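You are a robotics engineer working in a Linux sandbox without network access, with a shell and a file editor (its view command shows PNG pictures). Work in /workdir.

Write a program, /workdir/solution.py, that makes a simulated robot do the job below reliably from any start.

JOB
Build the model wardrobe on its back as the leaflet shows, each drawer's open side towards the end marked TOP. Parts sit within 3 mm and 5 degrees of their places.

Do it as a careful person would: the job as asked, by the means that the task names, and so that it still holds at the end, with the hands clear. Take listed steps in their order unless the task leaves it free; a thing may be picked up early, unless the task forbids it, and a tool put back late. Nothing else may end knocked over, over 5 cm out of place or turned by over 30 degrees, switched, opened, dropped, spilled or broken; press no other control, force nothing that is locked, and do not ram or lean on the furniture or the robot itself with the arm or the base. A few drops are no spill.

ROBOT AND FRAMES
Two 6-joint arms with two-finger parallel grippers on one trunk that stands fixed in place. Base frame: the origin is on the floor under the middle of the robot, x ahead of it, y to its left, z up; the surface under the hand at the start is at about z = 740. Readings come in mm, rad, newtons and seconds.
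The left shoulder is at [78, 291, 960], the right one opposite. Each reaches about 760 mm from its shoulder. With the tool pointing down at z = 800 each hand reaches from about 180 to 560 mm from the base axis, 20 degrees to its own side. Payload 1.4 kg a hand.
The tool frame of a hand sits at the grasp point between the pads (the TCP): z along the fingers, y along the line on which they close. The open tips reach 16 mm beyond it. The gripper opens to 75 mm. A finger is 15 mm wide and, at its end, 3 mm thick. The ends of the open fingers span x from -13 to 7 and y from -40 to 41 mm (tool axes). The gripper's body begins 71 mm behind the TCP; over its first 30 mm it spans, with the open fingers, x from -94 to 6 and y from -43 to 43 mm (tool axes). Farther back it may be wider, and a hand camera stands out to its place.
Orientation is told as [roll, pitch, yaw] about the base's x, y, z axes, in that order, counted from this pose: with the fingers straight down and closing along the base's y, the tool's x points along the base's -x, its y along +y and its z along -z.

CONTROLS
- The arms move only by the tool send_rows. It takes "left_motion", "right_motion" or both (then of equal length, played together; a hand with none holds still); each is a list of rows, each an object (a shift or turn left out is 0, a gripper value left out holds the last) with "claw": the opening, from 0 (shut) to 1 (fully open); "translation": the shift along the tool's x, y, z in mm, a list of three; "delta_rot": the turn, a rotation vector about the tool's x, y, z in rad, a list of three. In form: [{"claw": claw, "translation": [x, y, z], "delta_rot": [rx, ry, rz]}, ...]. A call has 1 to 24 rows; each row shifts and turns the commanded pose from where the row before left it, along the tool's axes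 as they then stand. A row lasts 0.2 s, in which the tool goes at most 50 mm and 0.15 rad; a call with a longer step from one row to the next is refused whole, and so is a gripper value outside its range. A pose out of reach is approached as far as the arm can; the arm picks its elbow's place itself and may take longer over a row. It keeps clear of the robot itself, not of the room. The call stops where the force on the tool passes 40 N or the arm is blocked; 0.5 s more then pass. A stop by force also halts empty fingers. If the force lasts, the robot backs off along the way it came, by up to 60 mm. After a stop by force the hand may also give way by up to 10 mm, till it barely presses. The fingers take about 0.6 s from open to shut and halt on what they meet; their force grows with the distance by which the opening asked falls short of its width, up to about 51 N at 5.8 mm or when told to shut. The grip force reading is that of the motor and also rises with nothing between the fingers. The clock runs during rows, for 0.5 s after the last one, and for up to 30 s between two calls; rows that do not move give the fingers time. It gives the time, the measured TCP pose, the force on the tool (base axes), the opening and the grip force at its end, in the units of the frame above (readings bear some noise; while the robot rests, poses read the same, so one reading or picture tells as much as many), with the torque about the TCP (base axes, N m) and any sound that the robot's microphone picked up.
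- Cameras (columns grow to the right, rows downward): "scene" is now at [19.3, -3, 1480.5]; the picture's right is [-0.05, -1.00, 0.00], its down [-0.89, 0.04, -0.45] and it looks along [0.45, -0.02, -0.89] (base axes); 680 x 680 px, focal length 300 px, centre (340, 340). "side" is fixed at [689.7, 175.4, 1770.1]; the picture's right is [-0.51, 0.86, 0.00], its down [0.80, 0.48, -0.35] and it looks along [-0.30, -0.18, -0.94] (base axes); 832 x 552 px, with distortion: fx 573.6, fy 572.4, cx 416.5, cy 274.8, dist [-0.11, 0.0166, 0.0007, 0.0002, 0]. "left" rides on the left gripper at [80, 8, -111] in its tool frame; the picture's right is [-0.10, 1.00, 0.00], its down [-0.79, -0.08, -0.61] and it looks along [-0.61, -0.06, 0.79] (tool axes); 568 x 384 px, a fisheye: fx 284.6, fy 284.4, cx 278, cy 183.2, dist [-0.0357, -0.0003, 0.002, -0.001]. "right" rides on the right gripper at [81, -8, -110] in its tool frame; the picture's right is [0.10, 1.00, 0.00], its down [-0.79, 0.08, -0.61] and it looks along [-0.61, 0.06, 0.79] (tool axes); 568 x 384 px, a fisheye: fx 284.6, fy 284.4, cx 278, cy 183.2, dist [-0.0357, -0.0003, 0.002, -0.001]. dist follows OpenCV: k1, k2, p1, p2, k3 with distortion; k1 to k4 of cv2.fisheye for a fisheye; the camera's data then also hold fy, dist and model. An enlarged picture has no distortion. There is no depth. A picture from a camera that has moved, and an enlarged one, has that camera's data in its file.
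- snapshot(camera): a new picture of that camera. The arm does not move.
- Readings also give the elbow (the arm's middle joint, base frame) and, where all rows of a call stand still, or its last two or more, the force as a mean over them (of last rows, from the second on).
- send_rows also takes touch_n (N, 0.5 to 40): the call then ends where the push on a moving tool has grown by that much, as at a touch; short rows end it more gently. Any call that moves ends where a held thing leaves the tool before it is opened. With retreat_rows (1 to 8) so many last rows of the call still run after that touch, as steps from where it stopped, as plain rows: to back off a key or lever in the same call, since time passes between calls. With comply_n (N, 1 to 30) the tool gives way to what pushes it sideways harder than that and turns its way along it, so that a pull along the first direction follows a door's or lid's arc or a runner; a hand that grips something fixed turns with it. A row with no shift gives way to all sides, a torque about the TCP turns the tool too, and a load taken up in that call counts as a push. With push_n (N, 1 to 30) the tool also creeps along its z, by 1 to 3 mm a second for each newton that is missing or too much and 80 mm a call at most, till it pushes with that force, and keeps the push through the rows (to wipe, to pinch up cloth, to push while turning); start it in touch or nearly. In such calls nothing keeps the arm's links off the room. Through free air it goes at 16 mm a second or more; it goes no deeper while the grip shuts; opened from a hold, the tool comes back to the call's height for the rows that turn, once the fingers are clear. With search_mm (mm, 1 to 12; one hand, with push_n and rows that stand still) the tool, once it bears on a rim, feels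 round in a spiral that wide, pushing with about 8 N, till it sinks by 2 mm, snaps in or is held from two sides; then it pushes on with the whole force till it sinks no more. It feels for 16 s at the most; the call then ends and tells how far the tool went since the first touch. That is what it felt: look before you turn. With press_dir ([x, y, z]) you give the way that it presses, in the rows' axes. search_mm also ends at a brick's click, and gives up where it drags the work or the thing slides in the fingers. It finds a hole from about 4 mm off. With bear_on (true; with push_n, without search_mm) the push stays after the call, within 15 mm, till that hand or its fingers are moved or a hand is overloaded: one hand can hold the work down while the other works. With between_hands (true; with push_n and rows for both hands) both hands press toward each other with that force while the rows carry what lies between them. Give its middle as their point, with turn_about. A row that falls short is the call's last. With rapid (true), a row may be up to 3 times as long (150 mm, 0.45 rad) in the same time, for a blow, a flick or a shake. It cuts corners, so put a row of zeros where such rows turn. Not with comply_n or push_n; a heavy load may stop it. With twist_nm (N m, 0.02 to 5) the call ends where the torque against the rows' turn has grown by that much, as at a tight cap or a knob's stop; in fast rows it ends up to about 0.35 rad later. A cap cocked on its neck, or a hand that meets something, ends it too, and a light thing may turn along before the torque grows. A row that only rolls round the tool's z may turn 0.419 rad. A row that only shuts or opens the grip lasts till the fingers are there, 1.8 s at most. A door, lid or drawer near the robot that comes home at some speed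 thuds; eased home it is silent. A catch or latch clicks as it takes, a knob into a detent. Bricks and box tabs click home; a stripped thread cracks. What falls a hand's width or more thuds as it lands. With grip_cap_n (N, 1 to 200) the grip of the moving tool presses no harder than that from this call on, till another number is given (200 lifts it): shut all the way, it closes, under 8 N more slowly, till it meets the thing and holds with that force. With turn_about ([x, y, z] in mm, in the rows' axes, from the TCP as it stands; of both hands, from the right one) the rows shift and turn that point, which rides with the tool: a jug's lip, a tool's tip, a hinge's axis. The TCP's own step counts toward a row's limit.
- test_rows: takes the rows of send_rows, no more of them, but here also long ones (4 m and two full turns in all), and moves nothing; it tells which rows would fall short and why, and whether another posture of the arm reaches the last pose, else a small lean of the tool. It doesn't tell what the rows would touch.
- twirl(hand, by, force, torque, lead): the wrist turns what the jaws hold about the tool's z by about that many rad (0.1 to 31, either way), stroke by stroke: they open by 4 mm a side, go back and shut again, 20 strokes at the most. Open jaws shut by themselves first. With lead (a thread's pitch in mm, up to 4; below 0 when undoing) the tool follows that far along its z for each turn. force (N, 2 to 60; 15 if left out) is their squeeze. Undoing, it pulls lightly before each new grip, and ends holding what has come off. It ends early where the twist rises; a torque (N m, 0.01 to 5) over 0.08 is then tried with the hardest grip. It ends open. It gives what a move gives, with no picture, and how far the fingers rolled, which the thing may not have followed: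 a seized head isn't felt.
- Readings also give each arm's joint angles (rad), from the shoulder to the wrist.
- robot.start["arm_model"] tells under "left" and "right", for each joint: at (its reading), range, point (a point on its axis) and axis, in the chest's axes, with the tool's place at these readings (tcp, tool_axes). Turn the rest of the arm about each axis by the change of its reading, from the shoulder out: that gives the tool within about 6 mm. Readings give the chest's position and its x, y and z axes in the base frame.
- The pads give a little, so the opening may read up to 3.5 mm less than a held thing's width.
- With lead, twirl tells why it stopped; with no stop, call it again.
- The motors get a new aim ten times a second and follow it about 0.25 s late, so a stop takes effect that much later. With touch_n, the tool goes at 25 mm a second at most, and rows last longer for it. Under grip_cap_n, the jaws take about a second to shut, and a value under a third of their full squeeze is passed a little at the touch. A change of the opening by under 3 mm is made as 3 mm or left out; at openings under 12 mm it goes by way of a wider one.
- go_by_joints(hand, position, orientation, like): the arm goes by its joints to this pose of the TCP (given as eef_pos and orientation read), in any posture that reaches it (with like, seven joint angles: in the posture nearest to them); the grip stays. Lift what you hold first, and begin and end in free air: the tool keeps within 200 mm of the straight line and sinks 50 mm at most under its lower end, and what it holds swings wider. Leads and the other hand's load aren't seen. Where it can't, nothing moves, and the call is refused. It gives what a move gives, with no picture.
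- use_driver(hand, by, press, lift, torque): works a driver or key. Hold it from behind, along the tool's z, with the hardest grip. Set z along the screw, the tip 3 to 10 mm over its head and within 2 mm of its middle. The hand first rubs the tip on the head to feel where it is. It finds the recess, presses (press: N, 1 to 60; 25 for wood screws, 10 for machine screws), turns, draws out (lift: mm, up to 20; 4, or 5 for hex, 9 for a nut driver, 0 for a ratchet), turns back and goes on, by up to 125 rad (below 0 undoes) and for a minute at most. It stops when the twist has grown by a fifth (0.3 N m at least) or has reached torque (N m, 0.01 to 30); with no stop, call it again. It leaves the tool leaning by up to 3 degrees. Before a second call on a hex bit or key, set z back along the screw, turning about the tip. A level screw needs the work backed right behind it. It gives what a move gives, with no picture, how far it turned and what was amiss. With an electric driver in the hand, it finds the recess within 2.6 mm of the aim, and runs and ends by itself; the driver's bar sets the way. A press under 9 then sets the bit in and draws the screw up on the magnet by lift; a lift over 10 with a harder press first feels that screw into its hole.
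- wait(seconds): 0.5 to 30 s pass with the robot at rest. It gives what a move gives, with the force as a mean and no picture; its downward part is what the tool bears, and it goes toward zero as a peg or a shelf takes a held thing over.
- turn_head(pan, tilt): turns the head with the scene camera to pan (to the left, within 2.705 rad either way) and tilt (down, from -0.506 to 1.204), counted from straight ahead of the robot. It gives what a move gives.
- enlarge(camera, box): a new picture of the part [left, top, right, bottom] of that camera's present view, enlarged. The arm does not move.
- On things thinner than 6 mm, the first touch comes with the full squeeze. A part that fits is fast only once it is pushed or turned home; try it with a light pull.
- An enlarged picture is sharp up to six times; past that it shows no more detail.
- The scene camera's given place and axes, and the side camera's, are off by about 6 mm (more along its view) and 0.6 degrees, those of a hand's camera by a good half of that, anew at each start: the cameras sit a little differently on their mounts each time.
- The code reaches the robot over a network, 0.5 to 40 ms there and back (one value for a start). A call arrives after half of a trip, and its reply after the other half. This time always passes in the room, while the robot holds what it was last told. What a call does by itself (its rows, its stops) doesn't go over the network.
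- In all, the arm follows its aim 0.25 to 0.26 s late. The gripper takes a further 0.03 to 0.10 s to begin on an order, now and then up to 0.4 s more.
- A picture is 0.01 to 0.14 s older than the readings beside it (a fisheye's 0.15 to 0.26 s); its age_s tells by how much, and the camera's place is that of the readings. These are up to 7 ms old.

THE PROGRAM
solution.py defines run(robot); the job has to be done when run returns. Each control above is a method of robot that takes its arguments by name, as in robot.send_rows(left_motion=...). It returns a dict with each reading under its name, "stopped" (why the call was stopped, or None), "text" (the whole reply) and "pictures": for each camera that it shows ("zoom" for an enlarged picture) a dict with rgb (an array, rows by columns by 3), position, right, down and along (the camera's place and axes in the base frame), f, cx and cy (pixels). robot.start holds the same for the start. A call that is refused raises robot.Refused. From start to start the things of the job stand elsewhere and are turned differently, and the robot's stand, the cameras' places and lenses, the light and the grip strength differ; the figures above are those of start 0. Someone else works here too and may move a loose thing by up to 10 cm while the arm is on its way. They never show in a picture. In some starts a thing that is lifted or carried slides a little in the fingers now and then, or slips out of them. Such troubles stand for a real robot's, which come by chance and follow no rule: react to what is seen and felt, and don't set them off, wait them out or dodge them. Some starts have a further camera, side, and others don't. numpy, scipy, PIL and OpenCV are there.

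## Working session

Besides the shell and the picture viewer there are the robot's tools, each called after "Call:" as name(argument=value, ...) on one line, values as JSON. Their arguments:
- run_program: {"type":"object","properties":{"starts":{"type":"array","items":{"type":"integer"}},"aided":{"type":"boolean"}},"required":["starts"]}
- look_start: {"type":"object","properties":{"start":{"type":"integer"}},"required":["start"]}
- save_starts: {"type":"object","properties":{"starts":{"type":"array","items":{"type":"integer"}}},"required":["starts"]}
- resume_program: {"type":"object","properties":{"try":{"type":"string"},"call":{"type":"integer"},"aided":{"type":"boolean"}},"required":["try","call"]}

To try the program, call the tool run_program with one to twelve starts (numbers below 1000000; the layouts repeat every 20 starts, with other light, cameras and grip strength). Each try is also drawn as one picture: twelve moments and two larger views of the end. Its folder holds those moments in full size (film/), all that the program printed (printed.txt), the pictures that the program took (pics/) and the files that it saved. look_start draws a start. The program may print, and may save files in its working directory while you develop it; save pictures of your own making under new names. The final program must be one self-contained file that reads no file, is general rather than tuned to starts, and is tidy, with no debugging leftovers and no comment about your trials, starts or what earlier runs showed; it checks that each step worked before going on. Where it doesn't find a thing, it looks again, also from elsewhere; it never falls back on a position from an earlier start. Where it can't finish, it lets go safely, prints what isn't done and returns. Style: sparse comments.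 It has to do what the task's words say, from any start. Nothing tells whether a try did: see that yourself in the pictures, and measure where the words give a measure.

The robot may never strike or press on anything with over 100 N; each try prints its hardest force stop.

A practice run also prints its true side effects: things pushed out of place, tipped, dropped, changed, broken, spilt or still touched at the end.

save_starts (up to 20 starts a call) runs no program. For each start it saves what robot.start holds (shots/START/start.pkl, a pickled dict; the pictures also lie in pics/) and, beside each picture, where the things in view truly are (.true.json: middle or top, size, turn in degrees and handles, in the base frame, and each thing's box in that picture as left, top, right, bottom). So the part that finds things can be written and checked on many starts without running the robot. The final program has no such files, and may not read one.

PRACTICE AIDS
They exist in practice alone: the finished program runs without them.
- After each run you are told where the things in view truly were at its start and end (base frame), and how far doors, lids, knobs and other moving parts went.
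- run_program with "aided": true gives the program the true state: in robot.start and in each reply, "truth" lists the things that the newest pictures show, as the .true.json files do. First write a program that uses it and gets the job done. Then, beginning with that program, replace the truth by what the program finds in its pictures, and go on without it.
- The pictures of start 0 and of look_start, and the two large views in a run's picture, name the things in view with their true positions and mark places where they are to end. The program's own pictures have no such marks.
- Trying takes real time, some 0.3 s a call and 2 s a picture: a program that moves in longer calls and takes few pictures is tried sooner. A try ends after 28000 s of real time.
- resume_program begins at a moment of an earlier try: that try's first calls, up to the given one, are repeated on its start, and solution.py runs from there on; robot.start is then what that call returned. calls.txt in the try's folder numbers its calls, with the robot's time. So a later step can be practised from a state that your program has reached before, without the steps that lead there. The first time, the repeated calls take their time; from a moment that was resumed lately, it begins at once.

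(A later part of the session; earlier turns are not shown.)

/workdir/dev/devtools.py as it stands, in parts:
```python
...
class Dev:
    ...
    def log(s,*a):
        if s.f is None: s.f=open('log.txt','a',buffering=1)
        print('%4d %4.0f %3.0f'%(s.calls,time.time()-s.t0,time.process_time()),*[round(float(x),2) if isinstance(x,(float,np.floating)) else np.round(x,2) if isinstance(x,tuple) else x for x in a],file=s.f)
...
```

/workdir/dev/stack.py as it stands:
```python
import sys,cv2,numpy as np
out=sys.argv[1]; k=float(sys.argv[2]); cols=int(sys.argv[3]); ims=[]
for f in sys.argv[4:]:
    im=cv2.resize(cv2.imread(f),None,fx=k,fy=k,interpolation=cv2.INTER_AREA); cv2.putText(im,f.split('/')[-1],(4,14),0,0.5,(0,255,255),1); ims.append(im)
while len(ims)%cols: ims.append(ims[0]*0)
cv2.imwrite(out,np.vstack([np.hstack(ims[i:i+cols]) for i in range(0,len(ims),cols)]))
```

View /tmp/a.png

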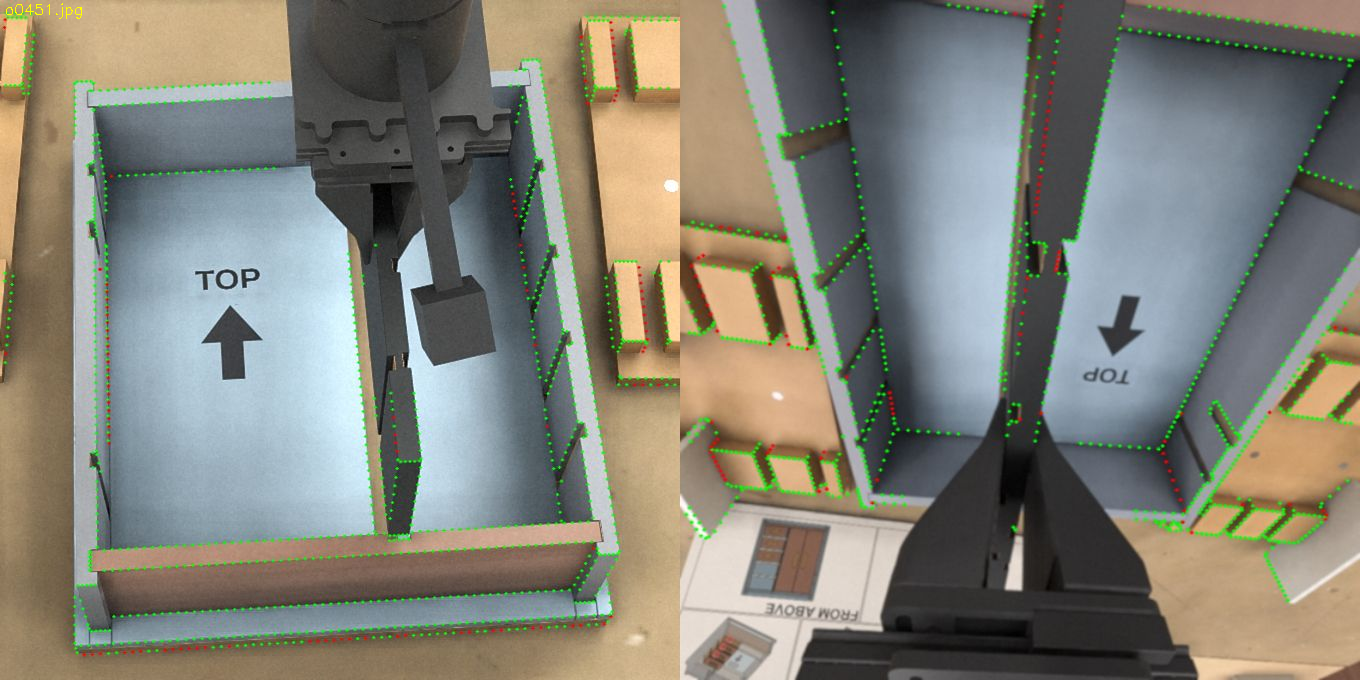

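```bash
cd /workdir; cat > dev/gates.py <<'E'
import sys,re,numpy as np
for run in sys.argv[1:]:
    print('==',run); cur=None; out=[]
    def flush():
        if cur: print(cur,' '.join(out))
    last=None
    for l in open('/workdir/runs/%s/log.txt'%run):
        w=l.split()
        if len(w)<4: continue
        if w[3]=='PLAN': plan=' '.join(w[4:]).split(' [')[0]
        if w[3]=='hover': flush(); cur='%4s %-22s'%(w[0],re.sub(r' [\d.]+$','',plan)); out=[]; last=None
        if w[3]=='work':
            a=[np.array(x.split(),float) for x in re.findall(r'\[([^\]]*)\]',l)]; g,s,e=a[:3]
            k=0 if g[2]>0 else 1
            if last!=tuple(g): out.append('|'); last=tuple(g)
            elif not s.any(): out.append(';')
            out.append('%.1f'%e[1+3*k])
        if w[3] in('TROUBLE','UNSEATED','GONE'): out.append('<'+' '.join(w[3:9])[:30]+'>')
    flush()
E
python3 dev/gates.py 016_start1 020_start4 020_start3 020_start29 | cut -c1-200 | grep -v door
```

```text
== 016_start1
 120 hanging side left      | 0.3 | -0.1
 187 drawer side right      | -0.6 | 0.1
 264 roof right             | 1.6 -0.3 | -0.0
 384 floor right            | 1.7 0.3 | 0.5 <TROUBLE the drawer side leans>
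 468 floor right            | 0.7 | 1.0
 531 divider right          | -3.3 -1.0 -0.4 1.4 | -0.2
 619 rail left              | -0.2 | 0.6
 677 long shelf left        | 0.2 | 0.2
 735 long shelf left        | -1.9 -0.9 -0.0 | 0.0
 792 short shelf right      | -1.4 -1.2 -0.4 0.1 | 0.1
 849 short shelf right      | 0.2 | 0.1
 935 short shelf right      | -0.8 -0.9 -0.9 -0.6 ; 0.4 | 0.3 <UNSEATED long shelf [-2.77 -0.>
1003 long shelf right       | -0.0 -0.0 | -0.5
1064 short shelf right      | 0.1 | -0.1 <TROUBLE the drawer's open side> <TROUBLE the drawer's open side> <TROUBLE the drawer's open side> <TROUBLE the drawer's open side>
1229 drawer right           | -0.4 | -0.3 | -0.1 <TROUBLE the drawer's open side> <TROUBLE the drawer's open side> <TROUBLE the drawer's open side> <TROUBLE the drawer's open side> <TROUBLE the drawer
== 020_start4
  94 hanging side left      | 0.1 | -0.1
 147 drawer side right      | -0.3 | 0.3
 228 roof right             | 1.6 1.4 -0.0 | 0.1
 356 floor left             | -0.8 0.1 | 0.2
 422 divider right          | -3.5 -2.2 -0.1 -0.1 ; -1.4 -0.5 1.2 0.5 | 0.3
 511 rail left              | -0.2 | 0.3
 585 long shelf left        | -0.8 0.1 -0.0 | 0.3
 653 long shelf left        | -2.7 -1.4 -1.0 0.1 | -0.3
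 714 short shelf right      | 0.8 -0.5 | -0.4
 799 short shelf right      | -0.3 0.3 | -0.4
 856 short shelf right      | -1.1 -0.9 -0.9 0.2 | -0.2
 919 short shelf right      | 0.7 -0.2 | 0.1
 985 drawer right           | -1.3 | -2.9 | -1.1 <TROUBLE the drawer is not wher>
1107 drawer right           | -1.7 | -2.8 | -0.7
1166 drawer right           | -0.6 | -0.5 | -0.7
== 020_start3
  73 hanging side left      | 0.5 | -0.4
 126 drawer side right      | -0.4 | -0.2 0.3
 205 roof right             | 2.6 0.2 | 0.7
 303 floor right            | 2.0 0.1 | 0.4
 384 divider right          | -2.4 -1.0 -0.1 -1.2 ; -3.7 -2.8 -0.5 -0.1 ; -3.0 -2.3 -1.8 0.9 ; -3.4 -2.7 -0.5 0.8 <TROUBLE the divider doesn't go>
 544 divider right          | -2.3 -0.9 -0.8 1.3 ; -3.6 -0.4 0.5 -1.5 ; -1.0 -1.0 -0.2 -1.5 ; -2.7 -1.0 0.5 -0.2 <TROUBLE the divider doesn't go>
 664 divider right          | -1.6 -0.2 0.1 -1.4 ; -3.1 -0.2 0.2 1.6 | -0.4
 774 rail left              | -0.3 | 1.1
 834 long shelf left        | -0.1 | 0.1
 895 long shelf left        | 0.5 0.3 0.2 1.9 ; -2.3 -0.8 0.1 | -0.1
 975 short shelf right      | 0.2 | -0.3
1046 short shelf right      | 1.6 -0.5 | -0.2
1104 short shelf right      | 2.1 0.9 -0.4 | -0.2
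1170 short shelf right      | 1.9 -0.2 | -0.1
1242 drawer right           | -0.6 | -1.9 | -1.4
1338 drawer right           | 0.8 | -1.6 | -0.3
1424 drawer right           | 1.3 | -0.7 | -0.8
== 020_start29
  67 hanging side left      | -0.2 | 1.4 1.1 0.7 0.7 ; 0.2
 230 drawer side right      | -0.4 | -0.3 0.3
 280 roof left              | 0.7 -0.1 | 0.4
 352 floor left             | 2.0 -0.7 | -0.9
 438 divider right          | 0.3 -0.1 | -0.1
 498 rail left              | -0.2 | -0.9
 563 long shelf left        | 0.6 | 0.4 <TROUBLE the long shelf sticks>
 652 long shelf left        | 0.2 | 0.1
 745 long shelf left        | 0.2 | -0.1
 902 short shelf right      | 0.1 0.2 | 0.5
 957 short shelf right      | 2.6 2.0 1.9 1.8 ; -0.5 -0.5 0.7 | 0.3
1028 short shelf right      | -0.8 0.7 | 0.4
1120 short shelf right      | 1.4 1.2 1.2 1.1 ; -1.8 0.7 0.2 | -0.4 <GONE short shelf> <UNSEATED drawer side [0.49 0.3> <TROUBLE the short shelf is gon> <UNSEATED short shelf [ 0.44 0.>
1339 drawer side right      | -3.1 -3.2 -3.3 -3.2 ; -3.1 -3.2 -3.1 -3.1 ; -2.9 -3.1 -3.1 -3.2 ; -2.9 -2.7 -2.7 -2.8 <TROUBLE the drawer side doesn'>
1580 drawer side right      <TROUBLE the right arm stopped >
1632 drawer side right      <TROUBLE the right arm stopped >
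1684 drawer side right      | -0.6 -1.8 -2.7 <TROUBLE the right arm stopped >
```

```bash
cd /workdir; f(){ awk -v a=$1 -v b=$2 '$1>=a && $1<=b' runs/020_start29/log.txt | grep -v "obs\|improve" | sed 's/  */ /g' | cut -d' ' -f1-2,5- | cut -c1-130; }; f 563 655; echo; f 1170 1320 | head -50
```

```text
 563 hover [ 2.22 1.54 35.34 0.91 1.78 50.51]
 567 line up [ 7 6 21] [ 5.74 -0.07 7.35 4.53 -0.17 22.15] [-0.01 -0.41 0.33 -0.46] [-0.7 0.7 -0.5]
 570 line up [ 6 -6 9] [ 5.8 0.03 -5.71 4.52 -0.21 8.74] [-0.06 -0.34 0.38 -0.48] [ 0.2 -0.4 0.9]
 573 work in [-1. -6. 9.] [0. 0.] [ 1.48 0.56 -2.46 -0.39 0.54 12.33] [-0.64 -0.39 0.36 -0.52] [ 1.6 -1.3 0.7]
 581 line up [-2. -6. 5.] [-0.99 -0.14 -6.16 -2.62 -0.67 5.49] [-0.66 -0.38 0.43 -0.34] [ 0.2 0. -0.8]
 585 line up [-2. -6. 5.] [-1.28 -0.15 -4.72 -2.85 -0.61 6.73] [-0.66 -0.38 0.39 -0.44] [ 0.4 -2. -0.5]
 588 work in [-2. -8. -5.] [0. 0.] [-1.52 0.26 -9.37 -2.56 0.44 -5.89] [-0.65 -0.36 0.33 -0.53] [-1.3 2.1 -1.1]
 591 down -30.7 [ -1.44 0.4 -29.64 -2.26 0.83 -29.33] [-0.42 -0.2 0.39 -0.57] [-0.4 0. 0. ]
 594 down -60.9 [ -1.5 0.04 -55.56 -1.76 0.48 -55.62] [ 0.06 -0.15 0.33 -0.26] [1.1 0.5 4.5]
 597 bottom [-0. -0.] [ -1.28 -0.05 -55.68 -1.51 0.52 -55.66] [ 0.01 -0.14 0.24 -0.35] [ 0.5 -0.5 3.4]
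 600 bottom [ 1.5 -1.5] [ -0.96 0.53 -55.86 -1.79 0.23 -55.66] [-0.15 0.35 0.68 -0.3 ] [ 0.7 -0.1 5.2]
 603 bottom [-3. -3.] [ -0.75 0.1 -56.09 -1.28 0.37 -55.72] [-0.11 0.4 0.42 -0.46] [-1.1 1.3 2.8]
 606 bottom [-4.5 -4.5] [ -0.64 -0.16 -56.31 -1.38 0.36 -55.76] [-0.07 0.35 0.67 -0.37] [-1.5 4.3 1.8]
 606 TROUBLE the long shelf sticks
 606 CHECKPOINT [6 1]
 614 built 1.00/181 1.00/61 1.00/117 0.99/192 1.00/183 0.94/47
 615 CHECKPOINT [6 0]
 624 set down 4 [ 1.86 0.29 3.99 -0.25 -0.1 -0.69]
 627 set down -1.5 [-0.05 -0.58 -2.46 -0.15 -0.13 -0.07]
 630 CHECKPOINT [6 0]
 630 PLAN long shelf left 4.01 [-27.55 0. 45.57] [ 0.17 0. -0.98] [0. 1. 0.]
 634 pick long shelf 31.03 [ 0.98 217. ] [ -3.52 1.1 -58.18 0.24 0.62 0.27]
 638 pick long shelf 0 [ 0.99 168. ] [ 1.46 2.24 -30.39 0.27 -0.84 0.16]
 642 pick long shelf 0 [ 0.97 154. ] [-0.95 0.56 -0.24 0.35 0.06 0.16]
 644 gripped 5.1
 648 lifted [ 0.98 165. ] [ 1.12 -0.06 1.13 -0.02 -0.52 0.24]
 652 hover [ 1.58 2.75 31.83 0.37 2.03 45.22]

1172 1503 in [-1. -6. 9.] [-2.7 0. ] [ 0.62 0.2 -6.22 -2.14 1.67 9.37] [-1.15 -0.53 0.06 0.4 ] [-0.3 0. -0.1]
1175 1509 up [-2. -6. 5.] [ 0.31 0.18 -6.33 -1.76 0.67 5.14] [-1.19 -0.41 0.06 0.43] [ 1.9 1.3 -0.2]
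1184 1523 up [-2. -6. 5.] [ 2.85 0.19 -6.68 1.56 0.85 3.84] [-0.5 -0.5 0.11 0.38] [0.5 0. 0. ]
1188 1528 up [-2. -6. 5.] [ 3.7 -0.52 -6.74 2.34 0.1 4.13] [-0.5 -0.52 0.13 0.41] [ 0.1 1.1 -0.4]
1191 1535 in [-2. -8. -5.] [0. 0.] [ 2.67 -0.52 -7.65 -0.04 -0.43 -4. ] [-1.17 -0.52 1.46 0.49] [ 0.1 1.2 -0.7]
1194 1542 -30.7 [ 2.87 -0.86 -29.43 -1.06 -0.22 -28.82] [-1.22 -0.41 2.68 0.48] [ 1.2 -0.9 0.6]
1197 1551 -60.9 [ 2.77 -0.74 -55.51 -9.19 -0.04 -55.26] [-1.27 -0.59 10.67 0.18] [-0.5 -0.7 2.4]
1200 1557 [0. 0.] [ 2.95 -0.87 -55.37 -9.34 -0.15 -55.02] [-1.35 -0.34 10.93 0.37] [-1.8 -0.9 1.1]
1203 1564 [1.5 1.5] [ 2.82 -1.04 -56.42 -10.08 -0.23 -56.2 ] [-1.35 -0.25 11.53 0.38] [-1.6 0.4 2.7]
1206 1572 [3. 3.] [ 2.89 -1.06 -56.61 -10.3 -0.2 -56.39] [-1.34 -0.26 11.84 0.33] [-1.5 0.1 2.8]
1209 1579 [4.5 4.5] [ 2.85 -1.17 -57.54 -10.8 -0.27 -57.33] [-1.38 -0.09 12.26 0.39] [-1.3 1.1 5.2]
1213 1588 short shelf [ 0.93 71. ] [0.9 0.94 0.32 0.41 0.05 0.88]
1217 1596 0.97/192 1.00/76 0.98/121 1.00/78 1.00/74 0.98/149 0.98/191 1.00/78 0.98/65 1.00/55 0.99/75 0.88/45
1231 1616 [0.46 0.81 0.12 9.5 0.04 0. ] [-2. -1.6 -0.7]
1234 1622 [0.51 0.64 0.13 7.49 0.05 0.07] [-2.6 -0.3 1. ]
1237 1629 [0.49 0.61 0.09 6.95 0.07 0.03] [-2. -0.3 0.5]
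1242 1638 0.97/190 1.00/88 0.97/160 1.00/79 1.00/78 0.97/151 0.99/196 1.00/74 1.00/31 0.98/52 0.30/22 0.90/44
1242 1638 short shelf
1253 1655 [ 0.6 0.64 0.43 8.96 -0.05 -0.01] [-1.1 -0.7 0. ]
1256 1660 [0.55 0.6 0.4 7.23 0.02 0.02] [-1.3 -0.6 0.5]
1259 1666 [0.57 0.52 0.38 6.58 0.02 0.01] [-0.9 -0.9 0.1]
1264 1675 0.98/197 1.00/80 1.00/121 1.00/77 1.00/75 0.97/154 0.99/196 1.00/74 1.00/31 1.00/57 0.88/45
1275 1693 [0.52 0.65 0.51 8.48 0.05 0.03] [-0.3 -0.7 -0.2]
1278 1698 [0.51 0.48 0.41 7.34 0.02 0.03] [-1.5 -0.4 0.6]
1281 1703 [0.49 0.4 0.4 6.49 0.03 0.05] [-1.7 -0.5 -1.6]
1286 1712 0.99/192 0.99/77 0.99/160 1.00/80 1.00/77 0.99/155 0.97/193 1.00/75 1.00/31 0.98/54 0.86/43
1297 1730 [0.51 0.68 0.48 8.3 0.05 0.03] [-0.9 -1. 0. ]
1300 1737 [0.42 0.36 0.41 6.35 0.03 0.08] [-1.9 -0.7 0.4]
1303 1742 [0.49 0.32 0.38 5.69 0.04 0.08] [-1.7 0.4 -0.9]
1305 1745 drawer side [0.49 0.32 0.38 5.69 0.04 0.08]
1305 1745 the short shelf is gone from its place
1305 1745 [1 1]
1316 1754 short shelf [ 1. 52.] [-69.91 -64.77 18.02]
1317 1758 0.97/196 1.00/79 0.99/123 1.00/77 1.00/75 0.97/148 1.00/73 1.00/67 1.00/56 0.94/48 0.96/72
1317 1758 short shelf [ 0.44 0.48 7.67 0.04 -1.94 1.33]
1318 1759 [1 0]
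1318 1759 drawer side right 2.56 [ 2.55 -0. 56.87] [-0.17 0. -0.98] [-0. -1. 0.]
```

```bash
cd /workdir; python3 dev/stack.py /tmp/a.png 1 1 runs/020_start29/o0603.jpg runs/020_start29/o1206.jpg; grep "PLAN long\|PLAN short" runs/020_start29/log.txt | cut -c1-120; awk '$1>=652 && $1<=712' runs/020_start29/log.txt | grep "down\|bottom\|settle" | cut -c1-130
```

```text
 544  641  87 PLAN long shelf left 4.24 [-27.55   0.    45.57] [ 0.17  0.   -0.98] [0. 1. 0.]
 630  752  97 PLAN long shelf left 4.01 [-27.55   0.    45.57] [ 0.17  0.   -0.98] [0. 1. 0.]
 712  848 105 PLAN long shelf left 0.6 [-2.55  0.   45.57] [ 0.17  0.   -0.98] [0. 1. 0.]
 797  941 117 PLAN short shelf right 0.0 [-1.   0.  50.6] [ 0.  0. -1.] [0. 1. 0.]
 826  973 121 PLAN short shelf right 3.37 [ 7.45  0.   45.57] [ 0.17  0.   -0.98] [0. 1. 0.]
 855 1001 124 PLAN short shelf right 3.37 [ 7.45  0.   45.57] [ 0.17  0.   -0.98] [0. 1. 0.]
 883 1028 127 PLAN short shelf right 3.37 [ 7.45  0.   45.57] [ 0.17  0.   -0.98] [0. 1. 0.]
 938 1167 135 PLAN short shelf right 1.84 [-2.55  0.   45.57] [ 0.17  0.   -0.98] [0. 1. 0.]
1009 1263 145 PLAN short shelf right 0.84 [-2.55  0.   45.57] [ 0.17  0.   -0.98] [0. 1. 0.]
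1093 1387 156 PLAN short shelf right 1.44 [-2.55  0.   45.57] [ 0.17  0.   -0.98] [0. 1. 0.]
 688  812 102 down -30.7 [ -1.25   0.29 -28.88  -2.34   0.06 -28.01] [-0.71 -0.3   0.38 -0.54] [-0.7  0.3 -0.6]
 691  817 103 down -60.9 [ -1.57  -0.03 -56.98  -1.81   0.04 -56.27] [-0.01 -0.24  0.23 -0.39] [ 0.  -0.6  3. ]
 694  821 103 bottom [ 0. -0.] [ -1.43   0.05 -56.81  -1.78  -0.09 -56.25] [-0.02 -0.23  0.33 -0.29] [-0.6 -0.5  2. ]
 697  825 103 bottom [-1.5  1.5] [ -1.25  -0.24 -56.87  -1.63   0.16 -56.25] [-0.02 -0.33  0.36 -0.31] [-1.2  2.4  3.5]
 700  831 104 bottom [ 3. -3.] [ -0.87   0.78 -56.72  -1.53  -0.57 -56.35] [-0.22  0.65  0.42 -0.2 ] [0.4 0.6 3.4]
 703  837 104 bottom [-4.5  4.5] [ -0.67  -0.49 -58.18  -0.64   1.34 -56.81] [ 0.07 -0.34  0.02 -0.1 ] [-0.2 -0.2  3.8]
 707  842 105 settle long shelf [ 0.98 59.  ] [ 0.   -0.04  0.04  0.37  0.01  0.58]
```

View /tmp/a.png

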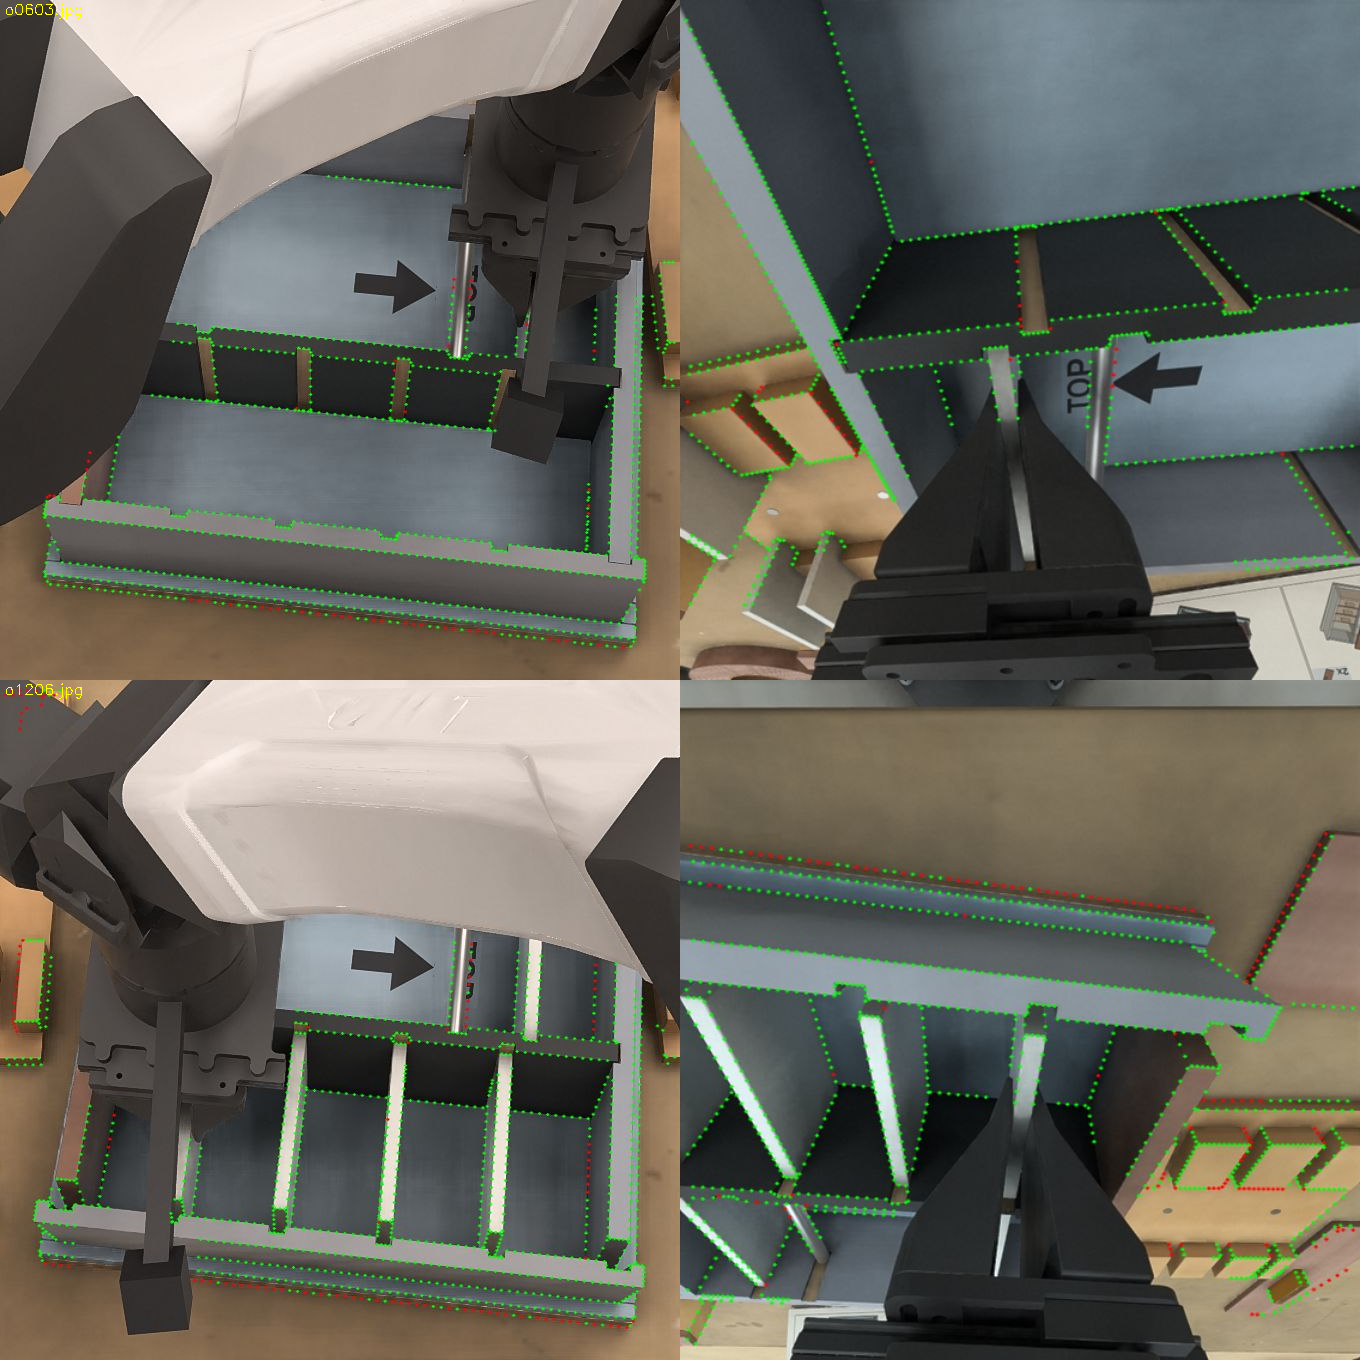

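```bash
cd /workdir; wc -l src/*.py dev/*.py; ls; ls tries 2>/dev/null | tail -20
```

```text
   244 src/a_geom.py
   383 src/b_vision.py
   124 src/c_model.py
    72 src/d_kin.py
   259 src/e_arm.py
   387 src/f_bench.py
   276 src/g_plan.py
   599 src/h_job.py
    23 dev/an1.py
    17 dev/an2.py
     7 dev/an3.py
    32 dev/an4.py
    24 dev/armdraw.py
    29 dev/base0.py
    44 dev/carve.py
    21 dev/det1.py
    75 dev/devtools.py
    34 dev/exp1.py
    37 dev/exp2.py
    14 dev/exp3.py
    18 dev/exp4.py
    71 dev/exp5.py
    16 dev/exp6.py
    21 dev/face1.py
     3 dev/face2.py
    19 dev/gates.py
    17 dev/geo1.py
    35 dev/geo2.py
    19 dev/geo3.py
    27 dev/geo4.py
    50 dev/geo5.py
    51 dev/kin0.py
    27 dev/lag1.py
     6 dev/lag2.py
    15 dev/lag3.py
     9 dev/lag4.py
    74 dev/lib.py
     9 dev/mont.py
    18 dev/names.py
    38 dev/planes.py
    33 dev/rect.py
    43 dev/resc1.py
    15 dev/rum1.py
     6 dev/stack.py
    19 dev/tips.py
     6 dev/z.py
  3366 total
dev
pics
runs
shots
solution.py
src
start0
```

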